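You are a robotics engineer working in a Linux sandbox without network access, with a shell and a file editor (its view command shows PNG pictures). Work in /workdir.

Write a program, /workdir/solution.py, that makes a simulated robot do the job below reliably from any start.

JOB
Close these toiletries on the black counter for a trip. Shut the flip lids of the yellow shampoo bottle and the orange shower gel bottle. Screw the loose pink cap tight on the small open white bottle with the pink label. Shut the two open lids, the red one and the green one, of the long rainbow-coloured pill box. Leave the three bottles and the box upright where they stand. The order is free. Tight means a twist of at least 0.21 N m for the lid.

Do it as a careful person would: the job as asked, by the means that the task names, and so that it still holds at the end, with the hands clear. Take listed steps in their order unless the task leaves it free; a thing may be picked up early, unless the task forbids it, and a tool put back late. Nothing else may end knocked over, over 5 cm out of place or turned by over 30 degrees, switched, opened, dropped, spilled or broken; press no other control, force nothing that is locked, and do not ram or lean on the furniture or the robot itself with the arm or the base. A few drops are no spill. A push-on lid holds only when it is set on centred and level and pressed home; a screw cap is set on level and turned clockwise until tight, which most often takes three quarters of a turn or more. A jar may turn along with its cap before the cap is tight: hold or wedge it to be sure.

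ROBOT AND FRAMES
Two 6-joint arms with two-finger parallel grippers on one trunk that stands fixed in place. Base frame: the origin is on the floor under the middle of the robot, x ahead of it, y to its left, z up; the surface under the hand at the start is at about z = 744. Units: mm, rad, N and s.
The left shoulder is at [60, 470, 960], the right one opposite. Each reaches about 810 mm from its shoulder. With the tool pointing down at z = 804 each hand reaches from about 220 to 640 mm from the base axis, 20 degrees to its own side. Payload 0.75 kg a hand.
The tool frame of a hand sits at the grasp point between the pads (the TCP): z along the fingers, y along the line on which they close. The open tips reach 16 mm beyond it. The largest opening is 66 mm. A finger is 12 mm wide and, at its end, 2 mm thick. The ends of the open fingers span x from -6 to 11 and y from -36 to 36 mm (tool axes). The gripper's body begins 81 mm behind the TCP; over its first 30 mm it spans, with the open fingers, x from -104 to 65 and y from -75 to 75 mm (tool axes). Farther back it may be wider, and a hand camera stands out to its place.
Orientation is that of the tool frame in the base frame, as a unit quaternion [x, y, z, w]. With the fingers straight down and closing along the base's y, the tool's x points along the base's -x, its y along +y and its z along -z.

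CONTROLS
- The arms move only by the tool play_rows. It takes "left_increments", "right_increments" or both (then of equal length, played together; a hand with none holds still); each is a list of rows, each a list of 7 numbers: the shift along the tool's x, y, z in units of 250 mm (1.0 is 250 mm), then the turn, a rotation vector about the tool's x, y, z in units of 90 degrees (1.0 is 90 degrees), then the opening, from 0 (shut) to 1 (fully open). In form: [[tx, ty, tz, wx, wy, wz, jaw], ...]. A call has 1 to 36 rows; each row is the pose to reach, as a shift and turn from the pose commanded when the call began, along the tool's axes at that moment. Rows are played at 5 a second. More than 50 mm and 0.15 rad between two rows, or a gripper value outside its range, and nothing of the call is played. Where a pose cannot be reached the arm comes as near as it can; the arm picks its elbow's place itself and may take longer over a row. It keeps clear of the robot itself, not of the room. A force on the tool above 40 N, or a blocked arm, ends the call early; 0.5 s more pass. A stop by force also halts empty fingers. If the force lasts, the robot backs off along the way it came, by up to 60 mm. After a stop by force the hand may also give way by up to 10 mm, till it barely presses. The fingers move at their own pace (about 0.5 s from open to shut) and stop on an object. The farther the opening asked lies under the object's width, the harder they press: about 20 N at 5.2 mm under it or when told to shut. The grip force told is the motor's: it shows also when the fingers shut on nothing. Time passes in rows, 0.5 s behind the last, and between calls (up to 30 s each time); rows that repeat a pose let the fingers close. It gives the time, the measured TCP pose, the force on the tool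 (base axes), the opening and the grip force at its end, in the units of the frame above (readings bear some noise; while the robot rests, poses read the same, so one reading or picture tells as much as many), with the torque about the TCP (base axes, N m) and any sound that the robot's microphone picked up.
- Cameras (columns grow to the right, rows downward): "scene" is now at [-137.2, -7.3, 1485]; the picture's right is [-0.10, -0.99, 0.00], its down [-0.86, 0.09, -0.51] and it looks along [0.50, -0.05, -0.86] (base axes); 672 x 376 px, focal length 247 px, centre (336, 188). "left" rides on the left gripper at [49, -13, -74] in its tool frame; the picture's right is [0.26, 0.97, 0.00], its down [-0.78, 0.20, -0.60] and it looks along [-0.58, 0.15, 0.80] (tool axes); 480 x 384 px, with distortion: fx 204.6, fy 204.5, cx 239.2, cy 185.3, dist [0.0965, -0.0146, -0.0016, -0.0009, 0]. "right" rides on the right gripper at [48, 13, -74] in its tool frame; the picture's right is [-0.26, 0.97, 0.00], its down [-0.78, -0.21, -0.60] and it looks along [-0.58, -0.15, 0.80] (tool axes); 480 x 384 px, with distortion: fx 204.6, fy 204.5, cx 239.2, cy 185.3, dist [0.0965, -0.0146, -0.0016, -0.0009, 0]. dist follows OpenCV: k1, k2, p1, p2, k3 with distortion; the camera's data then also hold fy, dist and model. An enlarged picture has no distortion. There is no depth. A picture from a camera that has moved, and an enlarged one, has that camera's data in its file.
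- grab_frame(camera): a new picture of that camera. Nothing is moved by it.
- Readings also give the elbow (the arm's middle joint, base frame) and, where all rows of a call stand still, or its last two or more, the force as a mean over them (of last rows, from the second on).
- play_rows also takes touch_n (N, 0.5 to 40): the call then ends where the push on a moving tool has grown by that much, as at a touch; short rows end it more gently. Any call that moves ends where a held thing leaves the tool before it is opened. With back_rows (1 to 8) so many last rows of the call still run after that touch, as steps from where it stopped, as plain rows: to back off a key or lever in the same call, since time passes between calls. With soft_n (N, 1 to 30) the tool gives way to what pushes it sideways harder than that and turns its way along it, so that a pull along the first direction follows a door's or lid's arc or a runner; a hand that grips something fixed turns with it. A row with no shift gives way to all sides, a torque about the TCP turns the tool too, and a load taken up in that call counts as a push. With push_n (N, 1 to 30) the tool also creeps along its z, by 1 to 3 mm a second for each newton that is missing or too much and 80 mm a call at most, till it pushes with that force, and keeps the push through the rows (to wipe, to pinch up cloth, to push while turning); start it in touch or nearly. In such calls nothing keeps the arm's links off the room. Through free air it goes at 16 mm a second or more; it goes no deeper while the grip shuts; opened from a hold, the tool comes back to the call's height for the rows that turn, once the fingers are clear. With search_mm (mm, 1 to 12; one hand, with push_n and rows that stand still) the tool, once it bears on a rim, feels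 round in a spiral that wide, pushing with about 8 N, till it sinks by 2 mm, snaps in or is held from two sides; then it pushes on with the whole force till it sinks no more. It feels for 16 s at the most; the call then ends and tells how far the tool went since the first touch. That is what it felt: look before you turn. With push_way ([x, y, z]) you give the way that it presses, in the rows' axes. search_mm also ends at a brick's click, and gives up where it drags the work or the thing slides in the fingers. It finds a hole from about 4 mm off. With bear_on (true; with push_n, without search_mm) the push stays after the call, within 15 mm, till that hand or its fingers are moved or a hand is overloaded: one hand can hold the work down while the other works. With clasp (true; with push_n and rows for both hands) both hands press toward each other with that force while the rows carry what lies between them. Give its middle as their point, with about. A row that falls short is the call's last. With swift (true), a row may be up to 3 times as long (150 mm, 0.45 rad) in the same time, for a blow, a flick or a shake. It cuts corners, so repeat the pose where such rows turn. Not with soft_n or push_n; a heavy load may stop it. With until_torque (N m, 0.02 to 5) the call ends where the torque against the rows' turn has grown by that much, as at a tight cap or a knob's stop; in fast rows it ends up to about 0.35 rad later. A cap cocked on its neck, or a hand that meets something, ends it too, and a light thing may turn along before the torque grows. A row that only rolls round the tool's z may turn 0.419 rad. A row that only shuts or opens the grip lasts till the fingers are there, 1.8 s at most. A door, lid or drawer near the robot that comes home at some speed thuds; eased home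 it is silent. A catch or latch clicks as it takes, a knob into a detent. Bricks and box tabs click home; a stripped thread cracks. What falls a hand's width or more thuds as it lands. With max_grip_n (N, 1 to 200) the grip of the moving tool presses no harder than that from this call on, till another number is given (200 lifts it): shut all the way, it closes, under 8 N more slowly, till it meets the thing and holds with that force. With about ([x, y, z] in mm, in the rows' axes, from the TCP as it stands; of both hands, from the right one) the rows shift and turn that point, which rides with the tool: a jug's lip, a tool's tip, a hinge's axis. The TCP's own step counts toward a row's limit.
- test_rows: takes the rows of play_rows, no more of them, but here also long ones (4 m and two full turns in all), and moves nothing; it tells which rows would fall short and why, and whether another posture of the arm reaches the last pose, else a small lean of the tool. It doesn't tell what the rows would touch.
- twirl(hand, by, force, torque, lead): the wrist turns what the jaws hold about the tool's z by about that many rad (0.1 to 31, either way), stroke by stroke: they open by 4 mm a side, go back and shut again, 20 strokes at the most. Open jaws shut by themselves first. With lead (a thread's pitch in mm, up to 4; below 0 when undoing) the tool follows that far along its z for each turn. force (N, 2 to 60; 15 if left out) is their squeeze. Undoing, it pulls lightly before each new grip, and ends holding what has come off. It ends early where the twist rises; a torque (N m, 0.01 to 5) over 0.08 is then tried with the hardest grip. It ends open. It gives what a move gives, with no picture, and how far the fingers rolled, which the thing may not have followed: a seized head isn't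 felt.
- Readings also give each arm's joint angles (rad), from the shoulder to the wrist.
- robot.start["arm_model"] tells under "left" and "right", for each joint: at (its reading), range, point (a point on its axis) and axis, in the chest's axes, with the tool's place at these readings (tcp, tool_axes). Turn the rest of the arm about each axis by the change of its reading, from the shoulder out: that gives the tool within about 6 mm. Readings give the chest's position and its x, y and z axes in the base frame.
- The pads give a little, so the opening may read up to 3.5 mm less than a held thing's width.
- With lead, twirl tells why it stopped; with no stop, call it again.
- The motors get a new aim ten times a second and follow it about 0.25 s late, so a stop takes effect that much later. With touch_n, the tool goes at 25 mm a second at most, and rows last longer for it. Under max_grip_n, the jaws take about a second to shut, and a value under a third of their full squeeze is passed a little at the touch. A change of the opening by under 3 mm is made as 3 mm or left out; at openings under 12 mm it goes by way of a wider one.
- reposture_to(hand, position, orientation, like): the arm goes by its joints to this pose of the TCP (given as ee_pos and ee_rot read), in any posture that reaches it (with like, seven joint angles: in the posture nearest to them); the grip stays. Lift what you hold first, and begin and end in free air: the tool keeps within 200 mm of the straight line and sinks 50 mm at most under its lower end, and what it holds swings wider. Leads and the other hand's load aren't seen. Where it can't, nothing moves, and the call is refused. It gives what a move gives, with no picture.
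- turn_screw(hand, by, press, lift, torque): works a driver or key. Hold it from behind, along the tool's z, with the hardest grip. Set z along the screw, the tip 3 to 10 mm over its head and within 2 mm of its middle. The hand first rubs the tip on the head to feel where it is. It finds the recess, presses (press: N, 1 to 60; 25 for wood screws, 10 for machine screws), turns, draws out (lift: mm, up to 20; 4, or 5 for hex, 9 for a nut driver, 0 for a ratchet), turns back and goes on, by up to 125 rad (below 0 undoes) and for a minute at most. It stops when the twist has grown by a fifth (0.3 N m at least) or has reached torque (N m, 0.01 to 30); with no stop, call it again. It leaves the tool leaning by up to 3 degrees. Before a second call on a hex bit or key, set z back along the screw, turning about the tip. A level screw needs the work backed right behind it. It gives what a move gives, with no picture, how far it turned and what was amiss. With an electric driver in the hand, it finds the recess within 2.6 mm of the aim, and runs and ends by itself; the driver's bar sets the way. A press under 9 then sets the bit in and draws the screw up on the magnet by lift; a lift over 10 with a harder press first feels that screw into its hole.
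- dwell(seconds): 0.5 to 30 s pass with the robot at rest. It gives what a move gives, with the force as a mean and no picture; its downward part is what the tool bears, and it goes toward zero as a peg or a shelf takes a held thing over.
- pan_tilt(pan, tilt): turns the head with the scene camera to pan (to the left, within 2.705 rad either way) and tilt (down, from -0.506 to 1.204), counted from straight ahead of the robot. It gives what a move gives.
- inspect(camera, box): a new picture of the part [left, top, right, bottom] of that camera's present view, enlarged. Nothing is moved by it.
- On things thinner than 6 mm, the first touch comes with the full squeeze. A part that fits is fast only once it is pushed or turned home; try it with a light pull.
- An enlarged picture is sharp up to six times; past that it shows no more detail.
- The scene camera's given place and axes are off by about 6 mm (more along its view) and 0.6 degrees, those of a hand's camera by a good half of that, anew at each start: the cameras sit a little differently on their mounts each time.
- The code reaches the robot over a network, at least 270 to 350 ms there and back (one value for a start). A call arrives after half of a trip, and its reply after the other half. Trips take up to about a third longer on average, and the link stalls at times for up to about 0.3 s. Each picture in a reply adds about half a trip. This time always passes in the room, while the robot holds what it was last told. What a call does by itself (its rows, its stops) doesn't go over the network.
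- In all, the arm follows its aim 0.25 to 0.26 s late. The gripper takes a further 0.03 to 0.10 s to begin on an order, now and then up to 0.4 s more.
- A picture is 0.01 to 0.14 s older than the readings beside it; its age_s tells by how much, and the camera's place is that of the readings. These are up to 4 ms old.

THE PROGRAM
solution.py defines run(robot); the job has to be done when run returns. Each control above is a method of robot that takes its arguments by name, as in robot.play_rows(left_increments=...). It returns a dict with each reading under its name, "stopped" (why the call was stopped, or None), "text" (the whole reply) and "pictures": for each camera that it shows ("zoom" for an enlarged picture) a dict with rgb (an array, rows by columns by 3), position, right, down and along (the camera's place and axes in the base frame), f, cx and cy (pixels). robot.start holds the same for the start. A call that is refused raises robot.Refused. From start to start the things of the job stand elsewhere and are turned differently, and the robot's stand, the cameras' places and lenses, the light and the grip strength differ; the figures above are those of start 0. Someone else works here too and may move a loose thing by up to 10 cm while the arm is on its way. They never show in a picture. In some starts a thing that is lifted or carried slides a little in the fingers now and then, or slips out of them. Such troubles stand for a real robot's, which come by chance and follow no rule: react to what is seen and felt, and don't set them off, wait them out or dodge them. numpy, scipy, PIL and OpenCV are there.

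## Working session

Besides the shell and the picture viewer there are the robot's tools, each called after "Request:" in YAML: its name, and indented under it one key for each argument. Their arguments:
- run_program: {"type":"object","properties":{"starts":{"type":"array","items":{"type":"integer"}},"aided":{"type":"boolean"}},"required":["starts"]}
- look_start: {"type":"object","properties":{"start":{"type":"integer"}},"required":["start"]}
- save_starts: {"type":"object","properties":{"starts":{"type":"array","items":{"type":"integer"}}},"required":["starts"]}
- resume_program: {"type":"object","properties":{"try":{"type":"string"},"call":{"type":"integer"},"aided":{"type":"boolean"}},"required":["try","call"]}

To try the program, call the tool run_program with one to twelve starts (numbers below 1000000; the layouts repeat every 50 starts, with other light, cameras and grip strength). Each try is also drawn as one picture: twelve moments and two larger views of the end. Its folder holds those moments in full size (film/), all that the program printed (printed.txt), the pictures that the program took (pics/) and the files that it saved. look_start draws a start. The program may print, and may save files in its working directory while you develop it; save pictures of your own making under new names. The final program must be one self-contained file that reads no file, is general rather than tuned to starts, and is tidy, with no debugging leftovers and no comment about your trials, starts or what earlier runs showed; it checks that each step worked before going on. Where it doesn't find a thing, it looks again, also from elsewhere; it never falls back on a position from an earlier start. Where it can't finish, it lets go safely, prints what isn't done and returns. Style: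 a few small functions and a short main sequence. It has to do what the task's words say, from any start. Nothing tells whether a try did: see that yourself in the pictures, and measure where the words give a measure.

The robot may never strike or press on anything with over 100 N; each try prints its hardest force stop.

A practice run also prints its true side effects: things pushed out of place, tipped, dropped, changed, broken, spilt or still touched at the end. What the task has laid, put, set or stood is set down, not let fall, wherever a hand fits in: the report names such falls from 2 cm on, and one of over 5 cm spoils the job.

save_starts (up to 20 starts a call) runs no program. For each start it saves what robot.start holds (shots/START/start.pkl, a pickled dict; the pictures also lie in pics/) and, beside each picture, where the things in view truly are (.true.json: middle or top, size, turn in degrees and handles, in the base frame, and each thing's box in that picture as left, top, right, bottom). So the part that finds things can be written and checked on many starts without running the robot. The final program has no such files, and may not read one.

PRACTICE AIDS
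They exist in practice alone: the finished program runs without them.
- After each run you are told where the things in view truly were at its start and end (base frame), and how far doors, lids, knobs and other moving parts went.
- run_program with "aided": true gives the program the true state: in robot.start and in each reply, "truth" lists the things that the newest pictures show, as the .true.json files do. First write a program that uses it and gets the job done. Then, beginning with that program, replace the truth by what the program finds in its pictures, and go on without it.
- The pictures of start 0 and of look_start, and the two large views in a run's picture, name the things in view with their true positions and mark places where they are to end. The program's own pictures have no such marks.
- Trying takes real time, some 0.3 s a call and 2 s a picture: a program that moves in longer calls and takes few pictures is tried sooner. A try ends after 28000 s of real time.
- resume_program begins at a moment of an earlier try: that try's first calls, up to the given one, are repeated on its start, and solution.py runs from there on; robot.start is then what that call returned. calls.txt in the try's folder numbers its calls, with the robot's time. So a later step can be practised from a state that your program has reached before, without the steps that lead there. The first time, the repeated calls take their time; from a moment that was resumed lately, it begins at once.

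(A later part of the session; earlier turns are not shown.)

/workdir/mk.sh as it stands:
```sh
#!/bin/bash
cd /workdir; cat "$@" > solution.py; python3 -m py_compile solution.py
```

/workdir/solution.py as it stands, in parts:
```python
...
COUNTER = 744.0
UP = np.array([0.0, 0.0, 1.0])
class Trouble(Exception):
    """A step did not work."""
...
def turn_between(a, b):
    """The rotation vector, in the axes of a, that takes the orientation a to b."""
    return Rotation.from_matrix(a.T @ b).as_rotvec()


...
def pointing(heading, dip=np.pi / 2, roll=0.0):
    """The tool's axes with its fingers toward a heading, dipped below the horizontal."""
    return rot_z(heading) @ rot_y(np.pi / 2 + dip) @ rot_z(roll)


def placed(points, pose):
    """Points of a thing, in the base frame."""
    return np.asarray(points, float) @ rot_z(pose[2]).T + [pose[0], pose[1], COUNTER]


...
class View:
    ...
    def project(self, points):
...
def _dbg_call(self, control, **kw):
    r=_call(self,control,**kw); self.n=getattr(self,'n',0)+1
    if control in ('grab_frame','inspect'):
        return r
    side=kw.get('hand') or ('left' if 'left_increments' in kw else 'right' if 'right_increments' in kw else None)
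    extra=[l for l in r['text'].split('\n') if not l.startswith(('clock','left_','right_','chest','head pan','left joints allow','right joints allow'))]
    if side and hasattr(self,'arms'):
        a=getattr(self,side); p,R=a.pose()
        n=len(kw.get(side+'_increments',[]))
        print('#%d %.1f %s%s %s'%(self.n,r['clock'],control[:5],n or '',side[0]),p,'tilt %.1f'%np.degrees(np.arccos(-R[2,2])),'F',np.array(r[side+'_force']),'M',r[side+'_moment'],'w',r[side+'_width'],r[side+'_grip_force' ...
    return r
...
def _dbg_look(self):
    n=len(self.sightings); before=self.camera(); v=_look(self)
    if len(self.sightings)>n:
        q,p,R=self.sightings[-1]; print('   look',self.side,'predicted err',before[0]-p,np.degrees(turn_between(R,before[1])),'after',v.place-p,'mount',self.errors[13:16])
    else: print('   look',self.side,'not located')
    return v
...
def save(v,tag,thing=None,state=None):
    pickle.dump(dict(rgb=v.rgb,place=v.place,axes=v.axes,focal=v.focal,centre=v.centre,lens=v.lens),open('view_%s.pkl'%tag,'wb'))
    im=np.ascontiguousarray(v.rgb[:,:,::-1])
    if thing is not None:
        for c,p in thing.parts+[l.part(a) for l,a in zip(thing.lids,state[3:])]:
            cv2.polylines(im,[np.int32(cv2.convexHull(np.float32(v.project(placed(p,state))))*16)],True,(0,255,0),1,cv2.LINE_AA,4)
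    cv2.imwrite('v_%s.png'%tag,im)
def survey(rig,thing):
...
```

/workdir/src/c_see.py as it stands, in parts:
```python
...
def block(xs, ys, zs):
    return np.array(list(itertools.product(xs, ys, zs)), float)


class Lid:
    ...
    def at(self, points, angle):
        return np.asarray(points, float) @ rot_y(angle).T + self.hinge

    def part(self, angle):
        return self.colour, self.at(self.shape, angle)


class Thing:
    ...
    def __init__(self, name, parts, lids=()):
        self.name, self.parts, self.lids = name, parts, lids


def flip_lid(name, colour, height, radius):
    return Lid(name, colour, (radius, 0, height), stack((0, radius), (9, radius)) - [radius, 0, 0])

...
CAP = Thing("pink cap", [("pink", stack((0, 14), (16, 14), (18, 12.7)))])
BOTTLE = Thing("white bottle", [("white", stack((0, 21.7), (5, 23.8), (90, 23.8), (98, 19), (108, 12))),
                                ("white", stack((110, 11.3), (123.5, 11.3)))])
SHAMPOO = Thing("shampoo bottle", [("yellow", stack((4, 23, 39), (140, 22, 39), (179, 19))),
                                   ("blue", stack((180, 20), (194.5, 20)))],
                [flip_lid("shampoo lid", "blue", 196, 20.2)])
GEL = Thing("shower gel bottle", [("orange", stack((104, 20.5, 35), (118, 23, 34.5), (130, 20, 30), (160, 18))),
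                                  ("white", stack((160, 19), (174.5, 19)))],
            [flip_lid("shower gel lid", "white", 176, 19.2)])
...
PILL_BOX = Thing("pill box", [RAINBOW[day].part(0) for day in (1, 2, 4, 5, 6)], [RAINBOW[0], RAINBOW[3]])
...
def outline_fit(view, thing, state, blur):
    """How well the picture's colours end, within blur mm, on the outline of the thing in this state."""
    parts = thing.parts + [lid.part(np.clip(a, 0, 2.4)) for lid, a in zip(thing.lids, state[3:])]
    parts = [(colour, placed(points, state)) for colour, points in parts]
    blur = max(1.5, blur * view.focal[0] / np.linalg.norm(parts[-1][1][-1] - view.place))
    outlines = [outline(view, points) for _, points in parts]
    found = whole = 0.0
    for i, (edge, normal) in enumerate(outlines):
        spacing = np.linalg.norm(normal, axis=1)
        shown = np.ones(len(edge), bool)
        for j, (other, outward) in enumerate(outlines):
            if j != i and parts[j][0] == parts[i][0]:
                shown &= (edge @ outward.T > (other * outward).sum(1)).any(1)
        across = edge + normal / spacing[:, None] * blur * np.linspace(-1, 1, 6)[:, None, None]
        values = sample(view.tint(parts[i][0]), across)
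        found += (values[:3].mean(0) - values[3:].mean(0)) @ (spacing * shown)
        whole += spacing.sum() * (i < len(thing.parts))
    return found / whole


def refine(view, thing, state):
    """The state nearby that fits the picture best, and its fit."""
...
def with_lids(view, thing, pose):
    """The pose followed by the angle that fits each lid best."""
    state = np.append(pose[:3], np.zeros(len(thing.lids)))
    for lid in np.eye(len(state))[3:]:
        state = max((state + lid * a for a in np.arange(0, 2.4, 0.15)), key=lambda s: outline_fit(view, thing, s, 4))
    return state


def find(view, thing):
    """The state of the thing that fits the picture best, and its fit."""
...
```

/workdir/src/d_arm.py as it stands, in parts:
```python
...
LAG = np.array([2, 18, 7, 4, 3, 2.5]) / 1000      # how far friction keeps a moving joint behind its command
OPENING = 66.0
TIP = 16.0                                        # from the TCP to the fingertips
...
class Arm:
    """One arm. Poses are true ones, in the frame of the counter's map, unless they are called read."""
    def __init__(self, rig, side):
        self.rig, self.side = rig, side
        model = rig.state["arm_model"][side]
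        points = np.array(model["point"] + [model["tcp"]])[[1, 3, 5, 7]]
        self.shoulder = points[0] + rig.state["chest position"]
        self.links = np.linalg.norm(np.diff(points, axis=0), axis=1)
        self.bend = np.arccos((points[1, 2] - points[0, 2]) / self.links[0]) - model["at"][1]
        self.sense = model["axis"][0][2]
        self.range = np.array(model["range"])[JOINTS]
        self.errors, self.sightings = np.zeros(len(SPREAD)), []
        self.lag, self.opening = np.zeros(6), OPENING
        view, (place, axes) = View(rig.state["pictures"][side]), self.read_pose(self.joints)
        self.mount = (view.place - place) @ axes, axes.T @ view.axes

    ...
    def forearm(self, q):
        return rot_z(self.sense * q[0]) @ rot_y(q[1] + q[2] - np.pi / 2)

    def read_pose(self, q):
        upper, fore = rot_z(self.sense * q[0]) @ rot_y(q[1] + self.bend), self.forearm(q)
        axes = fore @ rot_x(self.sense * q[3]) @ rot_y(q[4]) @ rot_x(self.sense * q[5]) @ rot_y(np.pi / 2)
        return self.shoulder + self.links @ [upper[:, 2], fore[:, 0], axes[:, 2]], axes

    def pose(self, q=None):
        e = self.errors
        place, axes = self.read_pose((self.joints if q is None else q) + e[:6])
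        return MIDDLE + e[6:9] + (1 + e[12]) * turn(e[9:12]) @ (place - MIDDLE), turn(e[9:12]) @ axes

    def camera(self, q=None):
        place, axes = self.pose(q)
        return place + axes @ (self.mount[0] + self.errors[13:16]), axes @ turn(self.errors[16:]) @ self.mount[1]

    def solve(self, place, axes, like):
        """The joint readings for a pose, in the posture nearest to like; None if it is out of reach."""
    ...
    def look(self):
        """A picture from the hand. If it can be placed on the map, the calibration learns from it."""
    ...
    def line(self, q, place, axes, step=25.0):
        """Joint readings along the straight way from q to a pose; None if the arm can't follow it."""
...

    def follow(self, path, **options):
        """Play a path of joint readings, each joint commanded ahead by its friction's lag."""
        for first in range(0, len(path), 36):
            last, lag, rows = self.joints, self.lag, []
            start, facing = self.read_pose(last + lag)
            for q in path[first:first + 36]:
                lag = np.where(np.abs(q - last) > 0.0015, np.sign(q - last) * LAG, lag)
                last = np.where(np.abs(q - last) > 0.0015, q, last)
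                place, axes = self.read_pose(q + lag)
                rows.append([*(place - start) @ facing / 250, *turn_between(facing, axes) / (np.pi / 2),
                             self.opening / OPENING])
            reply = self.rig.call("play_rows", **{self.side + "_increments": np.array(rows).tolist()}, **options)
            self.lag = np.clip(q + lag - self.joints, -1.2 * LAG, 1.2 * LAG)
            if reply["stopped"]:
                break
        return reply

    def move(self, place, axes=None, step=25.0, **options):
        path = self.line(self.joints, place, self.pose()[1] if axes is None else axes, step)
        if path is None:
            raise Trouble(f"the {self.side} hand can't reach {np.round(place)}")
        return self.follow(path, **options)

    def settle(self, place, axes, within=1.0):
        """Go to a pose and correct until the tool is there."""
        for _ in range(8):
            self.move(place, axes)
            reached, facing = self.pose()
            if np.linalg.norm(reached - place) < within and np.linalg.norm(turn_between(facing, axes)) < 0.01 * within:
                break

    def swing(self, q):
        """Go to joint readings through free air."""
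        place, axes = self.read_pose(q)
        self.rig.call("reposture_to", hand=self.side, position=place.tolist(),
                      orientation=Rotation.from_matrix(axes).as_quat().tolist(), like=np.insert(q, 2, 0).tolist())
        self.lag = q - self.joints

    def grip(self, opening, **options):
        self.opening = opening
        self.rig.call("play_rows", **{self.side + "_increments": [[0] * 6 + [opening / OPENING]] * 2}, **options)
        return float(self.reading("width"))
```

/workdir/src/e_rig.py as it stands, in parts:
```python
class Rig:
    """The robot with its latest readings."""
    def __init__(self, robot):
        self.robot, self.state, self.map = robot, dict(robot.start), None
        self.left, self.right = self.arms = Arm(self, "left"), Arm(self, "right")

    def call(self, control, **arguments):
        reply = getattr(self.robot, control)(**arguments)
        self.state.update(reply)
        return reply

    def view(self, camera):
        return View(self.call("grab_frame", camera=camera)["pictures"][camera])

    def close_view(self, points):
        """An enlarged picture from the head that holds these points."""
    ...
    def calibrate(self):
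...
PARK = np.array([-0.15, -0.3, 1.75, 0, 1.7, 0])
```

```bash
cd /workdir && python3 - <<'E'
import re
s=open('src/d_arm.py').read()
s=s.replace('''        self.lag, self.opening = np.zeros(6), OPENING
''','''        self.aim, self.opening = self.joints, OPENING
''')
old=s[s.index('    def follow('):s.index('    def move(')]
new='''    def follow(self, path, **options):
        """Play a path of joint readings, each joint commanded ahead by its friction's lag."""
        for first in range(0, len(path), 36):
            before = last = self.joints
            lag, rows = self.aim - last, []
            start, facing = self.read_pose(self.aim)
            for q in path[first:first + 36]:
                lag = np.where(np.abs(q - last) > 0.0015, np.sign(q - last) * LAG, lag)
                last = np.where(np.abs(q - last) > 0.0015, q, last)
                place, axes = self.read_pose(q + lag)
                rows.append([*(place - start) @ facing / 250, *turn_between(facing, axes) / (np.pi / 2),
                             self.opening / OPENING])
            reply = self.rig.call("play_rows", **{self.side + "_increments": np.array(rows).tolist()}, **options)
            stuck = np.abs(self.joints - before) < 0.004
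            self.aim = self.joints + np.clip(lag + stuck * (q - self.joints), -LAG, LAG)
            if reply["stopped"]:
                break
        return reply

'''
s=s.replace(old,new)
s=s.replace('''        place, axes = self.read_pose(q)
        self.rig.call("reposture_to"''','''        before, (place, axes) = self.joints, self.read_pose(q)
        self.rig.call("reposture_to"''')
s=s.replace('''        self.lag = q - self.joints
''','''        self.aim = self.joints + np.sign(q - before) * LAG
''')
open('src/d_arm.py','w').write(s)
E
cat > src/f_plan.py <<'E'
# ---------------------------------------------------------------- planning

HIGH = COUNTER + 280          # over everything within reach
BACK = 55.0                   # the last stretch of an approach runs along the fingers


def hand_boxes(opening):
    """The hand as boxes in the tool's axes: fingers, rail, housing, camera and wrist."""
    half = opening / 2
    return np.array([[[-7, -half - 7, -5], [11, half + 7, 16]], [[-20, -half - 15, -30], [22, half + 15, -5]],
                     [[-31, -half - 24, -81], [33, half + 24, -30]], [[-28, -75, -111], [28, 75, -81]],
                     [[-104, -23, -140], [0, 23, -81]], [[0, -30, -100], [65, 30, -64]],
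                     [[-35, -35, -235], [35, 35, -100]]])


def cloud(scene, without=()):
    """Points on the things of the scene, and under them down to the counter."""
    points = np.vstack([placed(points, state) for thing, state in scene.items() if thing not in without
                        for _, points in thing.shape(state)])
    columns = np.vstack([points - [0, 0, drop] for drop in range(0, 240, 20)])
    return np.unique(np.round(columns[columns[:, 2] >= COUNTER] / 4), axis=0) * 4


def clearance(arm, q, points, boxes):
    """How near the hand and the forearm come to the points."""
    place, axes = arm.pose(q)
    local = ((points - place) @ axes)[:, None]
    hand = np.linalg.norm(local - np.clip(local, boxes[:, 0], boxes[:, 1]), axis=2).min()
    local = (points - place + arm.links[2] * axes[:, 2]) @ arm.forearm(q)
    return min(hand, np.linalg.norm(local - np.clip(local, [-300, -35, -35], [0, 35, 35]), axis=1).min())


def way_in(arm, place, axes):
    """The poses from high over the counter down to this one."""
    near = place - BACK * axes[:, 2]
    wrist = near - arm.links[2] * axes[:, 2] - arm.shoulder
    wrist[2] += max(0, HIGH + 65 * np.hypot(*axes[:2, 2]) + TIP - near[2])
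    wrist[:2] *= min(1, np.sqrt(510 ** 2 - wrist[2] ** 2) / np.hypot(*wrist[:2]))
    return [(arm.shoulder + wrist + arm.links[2] * axes[:, 2], axes), (near, axes), (place, axes)]


def strain(arm, stops, points, boxes):
    """How hard it is to go in, through these poses and out again; infinite if it can't be done."""
    stops = way_in(arm, *stops[0]) + stops[1:] + way_in(arm, *stops[-1])[1::-1]
    path = [arm.solve(*stops[0], PARK)]
    for place, axes in stops[1:]:
        leg = None if path[0] is None else arm.line(path[-1], place, axes, 35)
        if leg is None:
            return np.inf
        path += leg
    joints = np.array(path)
    reach = (arm.links[0] + arm.links[1]) * np.cos((joints[:, 2].min() - arm.bend) / 2)
    wrist = np.abs(joints[:, 4]).min()
    if reach > 562 or wrist < 0.2:
        return np.inf
    room = min(clearance(arm, q, points, boxes) for q in path)
    if room < 6:
        return np.inf
    return (max(0, reach - 470) / 45) ** 2 + (max(0, 35 - room) / 12) ** 2 + 3 * max(0, 0.6 - wrist)


def easiest(options, points, boxes):
    """Of options (cost, arm, stops), the arm and the stops with the least cost and strain."""
    best = (np.inf, None, None)
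    for cost, arm, stops in sorted(options, key=lambda option: option[0]):
        if cost < best[0]:
            best = min(best, (cost + strain(arm, stops, points, boxes), arm, stops), key=lambda option: option[0])
    if best[1] is None:
        raise Trouble("no hand can get there")
    return best[1:]


def bearing(arm, place):
    return np.arctan2(place[1] - arm.shoulder[1], place[0] - arm.shoulder[0])


def distance(a, b):
    return np.hypot(a[0] - b[0], a[1] - b[1])
E
python3 - <<'E'
s=open('/workdir/src/c_see.py').read()
s=s.replace('''        self.name, self.parts, self.lids = name, parts, lids
''','''        self.name, self.parts, self.lids = name, parts, lids

    def shape(self, state):
        return self.parts + [lid.part(np.clip(angle, 0, 2.4)) for lid, angle in zip(self.lids, state[3:])]
''')
s=s.replace('''    parts = thing.parts + [lid.part(np.clip(a, 0, 2.4)) for lid, a in zip(thing.lids, state[3:])]
    parts = [(colour, placed(points, state)) for colour, points in parts]
''','''    parts = [(colour, placed(points, state)) for colour, points in thing.shape(state)]
''')
open('/workdir/src/c_see.py','w').write(s)
E
cat > src/g_look.py <<'E'
# ---------------------------------------------------------------- finding the things

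THINGS = [SHAMPOO, GEL, PILL_BOX, BOTTLE, CAP]
SEEN = 0.3                    # the least fit of a thing in plain sight


def zoom_on(rig, thing, state):
    points = np.vstack([points for _, points in thing.shape(state)])
    return rig.close_view(placed(np.vstack([points + 25, points - 25]), state))


def survey(rig):
    """Bring the scene up to date from the head's pictures."""
    wide = rig.close_view(block((200, 600), (-400, 420), (COUNTER, COUNTER + 200)))
    for thing in THINGS:
        state = rig.scene.get(thing)
        if state is None or outline_fit(wide, thing, with_lids(wide, thing, state), 3) < SEEN:
            view = zoom_on(rig, thing, find(wide, thing)[0])
            state, fit = find(view, thing)
        else:
            view = zoom_on(rig, thing, state)
            state, fit = refine(view, thing, with_lids(view, thing, state))
        note(rig, "survey", thing, state, fit, view)
        if fit < SEEN:
            raise Trouble(f"the {thing.name} is not in sight")
        rig.scene[thing] = state


def confirm(rig, arm, thing):
    """Check from close by that the thing is still there; return how far off it is."""
    state = rig.scene[thing]
    views = arm.look(), zoom_on(rig, thing, state)
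    results = [refine(view, thing, state) for view in views]
    for view, (seen, fit) in zip(views, results):
        note(rig, "confirm", thing, seen, fit, view)
    for seen, fit in results:
        if fit > 0.22 and distance(seen, state) < 6:
            return np.append(seen[:2] - state[:2], 0) * (fit > SEEN)
    raise Trouble(f"the {thing.name} has moved")
E
cat > src/h_lids.py <<'E'
# ---------------------------------------------------------------- coming and going

def approach(rig, arm, thing, stops):
    """Go to just short of the first stop, and return the stops as corrected by a last look."""
    high, near, _ = way_in(arm, *stops[0])
    arm.swing(arm.solve(*high, PARK))
    arm.opening = OPENING
    arm.move(*near)
    shift = confirm(rig, arm, thing)
    rig.scene[thing][:2] += shift[:2]
    return [(place + shift, axes) for place, axes in stops]


def withdraw(arm):
    """Back off along the fingers, rise and park."""
    if np.abs(arm.joints - PARK).max() > 0.1:
        high, near, _ = way_in(arm, *arm.pose())
        if arm.pose()[0][2] < HIGH:
            arm.move(*near, step=12)
            arm.move(*high)
        arm.swing(PARK)


# ---------------------------------------------------------------- the lids

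def lid_options(rig, state, lid, angle):
    """Ways to sweep a lid shut with the fingertips, from behind it down to its seat."""
    tips = [lid.at([-0.8 * lid.length, 0, lid.top + 14], angle)]
    tips += [lid.at([-(0.72 + 0.08 * np.sin(a)) * lid.length, 0, lid.top + 5 * np.sin(a)], a)
             for a in np.linspace(angle, 0.05, 7)]
    tips = placed(tips, state)
    for arm in rig.arms:
        for lean, swerve, roll in itertools.product((0, 0.25, 0.5), (0, -0.7, 0.7), np.arange(-2.8, 2.9, 0.4)):
            axes = pointing(bearing(arm, tips[-1]) + swerve, np.pi / 2 - lean, roll)
            if lean or not swerve:
                yield (3 * lean + 0.3 * abs(swerve) + 0.2 * abs(roll) + distance(arm.shoulder, tips[-1]) / 200, arm,
                       [(tip - TIP * axes[:, 2], axes) for tip in tips])


def shut_lid(rig, thing, index):
    state, lid = rig.scene[thing], thing.lids[index]
    others = cloud(rig.scene, without=[thing])
    arm, stops = easiest(lid_options(rig, state, lid, state[3 + index]), others, hand_boxes(0))
    stops = approach(rig, arm, thing, stops)
    arm.grip(0)
    arm.settle(*stops[0], within=3)
    rig.clicks = 0
    arm.through(stops[1:], step=4)
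    for force in (5, 10, 16, 24):
        arm.press(force)
        if rig.clicks:
            break
    withdraw(arm)
E
python3 - <<'E'
s=open('/workdir/src/d_arm.py').read()
old=s[s.index('    def move('):s.index('    def settle(')]
new='''    def through(self, stops, step=25.0, **options):
        path = [self.joints]
        for place, axes in stops:
            leg = self.line(path[-1], place, axes, step)
            if leg is None:
                raise Trouble(f"the {self.side} hand can't reach {np.round(place)}")
            path += leg
        return self.follow(path[1:], **options)

    def move(self, place, axes, step=25.0, **options):
        return self.through([(place, axes)], step, **options)

'''
s=s.replace(old,new)
s=s.replace('''    def grip(self''','''    def press(self, force, **options):
        """Press straight down for a moment."""
        rows = [[0] * 6 + [self.opening / OPENING]] * 8
        return self.rig.call("play_rows", **{self.side + "_increments": rows}, push_n=force,
                             push_way=(-UP @ self.pose()[1]).tolist(), **options)

    def grip(self''')
open('/workdir/src/d_arm.py','w').write(s)
s=open('/workdir/src/e_rig.py').read()
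s=s.replace('''dict(robot.start), None
''','''dict(robot.start), None
        self.scene, self.clicks = {}, 0
''')
s=s.replace('''        self.state.update(reply)
''','''        self.state.update(reply)
        self.clicks += sum("heard" in line and "click" in line for line in reply["text"].splitlines())
''')
open('/workdir/src/e_rig.py','w').write(s)
E
cat > dev/dbg.py <<'E'
import pickle, time
np.set_printoptions(suppress=True,linewidth=200,precision=1)
LOG=open('log.txt','w')
def log(*a): print(*a,file=LOG); LOG.flush()
_call=Rig.call
def truths(r):
    return {t['name']+(str(i) if t['name']=='flip' else ''):t for i,t in enumerate(r.get('truth',[]))}
def _dbg_call(self, control, **kw):
    r=_call(self,control,**kw); self.n=getattr(self,'n',0)+1
    extra=[l for l in r['text'].split('\n') if l.strip() and not l.startswith(('clock','left_','right_','chest','head pan','left joints allow','right joints allow','stops so far'))]
    if control in ('grab_frame','inspect'):
        extra=[l for l in extra if 'heard' in l]
        if extra: log('#%d'%self.n,control,extra)
        for k,t in truths(r).items():
            if not k.startswith('flip'):
                old=self.__dict__.setdefault('tr',{}).get(k)
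                if old is not None and np.linalg.norm(np.subtract(old,t['centre']))>1.5: log('   TRUTH',k,old,'->',t['centre'],t.get('yaw',''),t.get('now',''))
                self.tr[k]=t['centre']
        return r
    side=kw.get('hand') or ('left' if 'left_increments' in kw else 'right' if 'right_increments' in kw else None)
    if side and hasattr(self,'arms'):
        a=getattr(self,side); p,R=a.pose()
        n=len(kw.get(side+'_increments',[]))
        w=getattr(a,'want',None); a.want=None
        log('#%d %.1f %s%s %s'%(self.n,r['clock'],control[:5],n or '',side[0]),p,'' if w is None else 'err %s %.1f'%(p-w[0],np.degrees(np.linalg.norm(turn_between(R,w[1])))),'tilt %.1f'%np.degrees(np.arccos(-R[2,2])),'F',np.array(r[side+'_force']),'Mz',r[side+'_moment'][2],'w',r[side+'_width'],{k:v for k,v in kw.items() if k not in ('hand','position','orientation','like','push_way') and 'incr' not in k} or '',' | '.join(extra), r['stopped'] or '')
    return r
Rig.call=_dbg_call
_follow=Arm.follow
def _dbg_follow(self,path,**kw):
    self.want=self.pose(path[-1]) if len(path)<=36 else None
    return _follow(self,path,**kw)
Arm.follow=_dbg_follow
_swing=Arm.swing
def _dbg_swing(self,q):
    b=self.joints; _swing(self,q); self.__dict__.setdefault('sw',[]).append((b,q,self.joints))
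    pickle.dump(self.sw,open('swings_%s.pkl'%self.side,'wb'))
Arm.swing=_dbg_swing
_look=Arm.look
def _dbg_look(self):
    n=len(self.sightings); before=self.camera(); v=_look(self)
    if len(self.sightings)>n:
        q,p,R=self.sightings[-1]
        if n>=5: log('   look',self.side,'predicted err',before[0]-p,np.degrees(turn_between(R,before[1])),'after',v.place-p,'mount',self.errors[13:16])
    else: log('   look',self.side,'not located')
    return v
Arm.look=_dbg_look
def save(v,tag,thing=None,state=None,**more):
    pickle.dump(dict(rgb=v.rgb,place=v.place,axes=v.axes,focal=v.focal,centre=v.centre,lens=v.lens,state=state,**more),open('view_%s.pkl'%tag,'wb'))
    im=np.ascontiguousarray(v.rgb[:,:,::-1])
    if thing is not None:
        for c,p in thing.shape(state):
            cv2.polylines(im,[np.int32(cv2.convexHull(np.float32(v.project(placed(p,state))))*16)],True,(0,255,0),1,cv2.LINE_AA,4)
    cv2.imwrite('v_%s.png'%tag,im)
def note(rig,what,thing,state,fit,view):
    tag='%03d_%s_%s%s'%(rig.n,what,thing.name.replace(' ','_'),'_h' if view.rgb.shape[1]==480 else '')
    log('   ',tag,state[:2],np.degrees(state[2:]),round(fit,2)); save(view,tag,thing,state)
_easiest=easiest
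def easiest(options,points,boxes):
    t=time.process_time(); arm,stops=_easiest(options,points,boxes)
    R=stops[0][1]; q=arm.solve(*stops[0],PARK)
    log('   plan',arm.side,'z',R[:,2].round(2).tolist(),'x',R[:,0].round(2).tolist(),'strain %.2f'%strain(arm,stops,points,boxes),'q',q.round(1).tolist(),'%.1fs'%(time.process_time()-t))
    return arm,stops
E
cat > dev/e5.py <<'E'
def run(robot):
    rig=Rig(robot); rig.calibrate(); survey(rig)
    for thing in (SHAMPOO,GEL,PILL_BOX):
        for k in range(len(thing.lids)):
            for _ in range(2):
                try:
                    shut_lid(rig,thing,k); break
                except Trouble as e:
                    log('TROUBLE',e); print(e)
                    for a in rig.arms: withdraw(a)
                finally: survey(rig)
E
cat > mkd.sh <<'E'
#!/bin/sh
./mk.sh src/*.py dev/dbg.py "$@"
E
chmod +x mkd.sh; ./mkd.sh dev/e5.py
cat > dev/off.py <<'E'
# offline planning on saved layouts from the true positions
import sys,pickle,json,os,time
os.chdir('/workdir/tmp')
exec(open('/workdir/solution.py').read())
def log(*a): print(*a)
def layout(k):
    class R: start=pickle.load(open(f'/workdir/shots/{k}/start.pkl','rb'))
    rig=Rig(R); T={}
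    for c in ['scene','left','right']:
        for t in json.load(open(f'/workdir/shots/{k}/pics/000_{c}.true.json'))['things']: T[t['name']]=t
    g=np.array(T['shower gel bottle']['centre'][:2]); C=g-[90,-260]
    rig.scene={SHAMPOO:np.array([*(C+[110,200]),0,0.87]),GEL:np.array([*g,0,0.87]),
      PILL_BOX:np.array([*T['pill box']['centre'][:2],np.radians(T['pill box']['yaw']+90),1.4,1.4]),
      BOTTLE:np.array([*T['polish remover bottle']['centre'][:2],0]),CAP:np.array([*C,0])}
    return rig
E
cat > dev/t3.py <<'E'
exec(open('/workdir/dev/off.py').read())
for k in range(20):
    rig=layout(k); print('==',k)
    for thing in (SHAMPOO,GEL,PILL_BOX):
        for i,lid in enumerate(thing.lids):
            s=rig.scene[thing]
            try: easiest(lid_options(rig,s,lid,s[3+i]),cloud(rig.scene,[thing]),hand_boxes(0))
            except Trouble as e: print(lid.name,e)
            s[3+i]=0
E
time python3 dev/t3.py | cut -c1-150 | head -50
```

```text
== 0
   plan left z [0.22, -0.11, -0.97] x [-0.88, 0.41, -0.25] strain 0.02 q [0.4, 0.1, 1.6, 0.0, 1.1, -0.0] 0.2s
   plan right z [0.37, 0.31, -0.88] x [-0.68, -0.56, -0.48] strain 0.00 q [0.7, 0.1, 1.8, 0.0, 0.7, -0.1] 0.6s
   plan right z [0.0, 0.0, -1.0] x [-0.74, 0.68, 0.0] strain 0.92 q [0.9, 0.3, 2.0, 0.0, 0.8, 1.7] 1.2s
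   plan right z [0.0, 0.0, -1.0] x [-0.18, -0.98, -0.0] strain 0.91 q [1.1, 0.5, 1.8, 0.0, 0.9, -0.3] 0.7s
== 1
   plan left z [0.21, -0.13, -0.97] x [-0.83, 0.5, -0.25] strain 0.29 q [0.5, 0.2, 1.5, 0.0, 1.1, -0.0] 0.4s
   plan right z [0.2, 0.14, -0.97] x [-0.8, -0.55, -0.25] strain 0.18 q [0.6, 0.2, 1.6, 0.0, 1.1, -0.0] 0.3s
   plan right z [0.14, 0.2, -0.97] x [-0.56, -0.79, -0.25] strain 0.87 q [0.9, 0.7, 1.4, 0.0, 0.8, -0.1] 1.6s
   plan right z [0.0, 0.0, -1.0] x [-0.53, -0.85, -0.0] strain 0.79 q [0.9, 0.6, 1.5, 0.0, 1.0, -0.1] 0.5s
== 2
   plan left z [0.0, -0.0, -1.0] x [-0.88, 0.48, -0.0] strain 0.28 q [0.5, 0.2, 1.6, 0.0, 1.4, -0.0] 0.1s
   plan right z [0.18, 0.17, -0.97] x [-0.7, -0.67, -0.25] strain 0.06 q [0.7, 0.2, 1.7, 0.0, 1.1, -0.0] 0.2s
   plan right z [0.1, 0.23, -0.97] x [-0.39, -0.88, -0.25] strain 0.79 q [1.1, 0.6, 1.5, 0.0, 0.8, -0.0] 3.2s
   plan right z [0.24, 0.07, -0.97] x [-0.97, 0.11, -0.23] strain 0.79 q [1.1, 0.7, 1.4, -0.2, 0.9, 1.3] 3.0s
== 3
   plan left z [0.22, -0.11, -0.97] x [-0.88, 0.41, -0.25] strain 0.02 q [0.4, 0.1, 1.6, 0.0, 1.1, -0.0] 0.2s
   plan right z [0.37, 0.31, -0.88] x [-0.68, -0.56, -0.48] strain 0.00 q [0.7, 0.1, 1.8, 0.0, 0.7, -0.1] 0.6s
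   plan right z [0.0, 0.0, -1.0] x [-0.46, -0.89, -0.0] strain 0.80 q [1.0, 0.7, 1.4, 0.0, 1.1, -0.0] 0.5s
   plan right z [0.24, 0.06, -0.97] x [-0.94, -0.24, -0.25] strain 0.50 q [1.0, 0.5, 1.8, -0.3, 0.7, 0.9] 1.5s
== 4
   plan left z [0.42, -0.23, -0.88] x [-0.77, 0.41, -0.48] strain 0.03 q [0.5, 0.2, 1.6, 0.0, 0.8, -0.0] 0.6s
   plan right z [0.41, 0.25, -0.88] x [-0.75, -0.46, -0.48] strain 0.00 q [0.5, 0.2, 1.7, 0.0, 0.7, -0.0] 0.5s
   plan right z [0.0, 0.0, -1.0] x [-0.31, -0.95, -0.0] strain 0.79 q [0.8, 0.7, 1.4, 0.0, 1.1, -0.5] 0.5s
   plan right z [0.48, 0.01, -0.88] x [-0.8, -0.4, -0.44] strain 0.54 q [0.8, 0.4, 2.0, -0.8, 0.5, 1.1] 2.6s
== 5
   plan left z [0.44, -0.18, -0.88] x [-0.81, 0.34, -0.48] strain 0.00 q [0.4, 0.1, 1.7, 0.0, 0.8, -0.0] 0.6s
   plan right z [0.39, 0.28, -0.88] x [-0.71, -0.52, -0.48] strain 0.24 q [0.6, 0.3, 1.6, 0.0, 0.8, -0.0] 0.7s
   plan right z [0.0, 0.0, -1.0] x [-0.73, -0.69, -0.0] strain 0.00 q [0.9, 0.3, 2.1, 0.0, 0.8, 0.1] 0.1s
   plan right z [0.18, 0.17, -0.97] x [-0.69, -0.68, -0.25] strain 0.36 q [0.9, 0.4, 2.0, -0.0, 0.6, 0.1] 0.8s
== 6
   plan left z [0.21, -0.13, -0.97] x [-0.83, 0.5, -0.25] strain 0.29 q [0.5, 0.2, 1.5, 0.0, 1.1, -0.0] 0.3s
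   plan right z [0.2, 0.14, -0.97] x [-0.8, -0.55, -0.25] strain 0.17 q [0.6, 0.2, 1.6, 0.0, 1.1, -0.0] 0.3s
   plan right z [0.47, 0.07, -0.88] x [0.17, -0.99, 0.01] strain 1.78 q [0.9, 0.4, 2.0, -0.8, 0.5, -0.2] 2.2s
   plan right z [0.25, 0.03, -0.97] x [-0.76, 0.63, -0.17] strain 0.39 q [0.8, 0.2, 2.2, -0.3, 0.5, 1.7] 1.4s
== 7
   plan left z [0.24, -0.07, -0.97] x [-0.93, 0.28, -0.25] strain 0.46 q [0.3, 0.2, 1.5, 0.0, 1.2, -0.0] 0.5s
   plan right z [0.37, 0.31, -0.88] x [-0.67, -0.57, -0.48] strain 0.79 q [0.7, 0.4, 1.4, 0.0, 0.8, -0.0] 0.9s
   plan right z [0.1, 0.47, -0.88] x [0.2, -0.87, -0.44] strain 0.28 q [0.5, 0.3, 2.1, 0.8, 0.5, -2.0] 1.9s
   plan right z [0.48, 0.05, -0.88] x [-0.68, 0.65, -0.33] strain 0.49 q [1.0, 0.4, 1.9, -0.8, 0.6, 2.3] 2.3s
== 8
   plan left z [0.0, -0.0, -1.0] x [-0.88, 0.48, -0.0] strain 0.29 q [0.5, 0.2, 1.6, 0.0, 1.4, -0.0] 0.1s
   plan right z [0.18, 0.17, -0.97] x [-0.7, -0.67, -0.25] strain 0.06 q [0.7, 0.2, 1.7, 0.0, 1.1, -0.0] 0.2s
   plan right z [0.0, 0.0, -1.0] x [0.95, -0.32, 0.0] strain 0.99 q [0.9, 0.2, 2.2, 0.0, 0.7, -1.9] 1.3s
   plan right z [0.47, 0.1, -0.88] x [-0.71, -0.55, -0.44] strain 0.47 q [1.2, 0.3, 2.2, -0.9, 0.6, 1.4] 2.0s
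== 9
   plan left z [0.22, -0.11, -0.97] x [-0.88, 0.41, -0.25] strain 0.02 q [0.4, 0.1, 1.6, 0.0, 1.1, -0.0] 0.2s
   plan right z [0.37, 0.31, -0.88] x [-0.68, -0.56, -0.48] strain 0.00 q [0.7, 0.1, 1.8, 0.0, 0.7, -0.1] 0.7s
   plan right z [0.25, 0.0, -0.97] x [-0.9, 0.38, -0.23] strain 0.39 q [0.9, 0.2, 2.2, -0.4, 0.6, 1.6] 1.2s
   plan right z [0.48, 0.06, -0.88] x [-0.75, -0.49, -0.44] strain 0.34 q [1.1, 0.4, 2.1, -0.8, 0.6, 1.3] 1.9s
real	1m12.605s
user	1m10.869s
sys	0m1.773s
```

```bash
cd /workdir && sed -i 's/yield (3 \* lean/yield (6 * lean/' src/h_lids.py && sed -i 's/510 \*\* 2/490 ** 2/' src/f_plan.py && ./mkd.sh dev/e5.py
```

```text
(no output)
```

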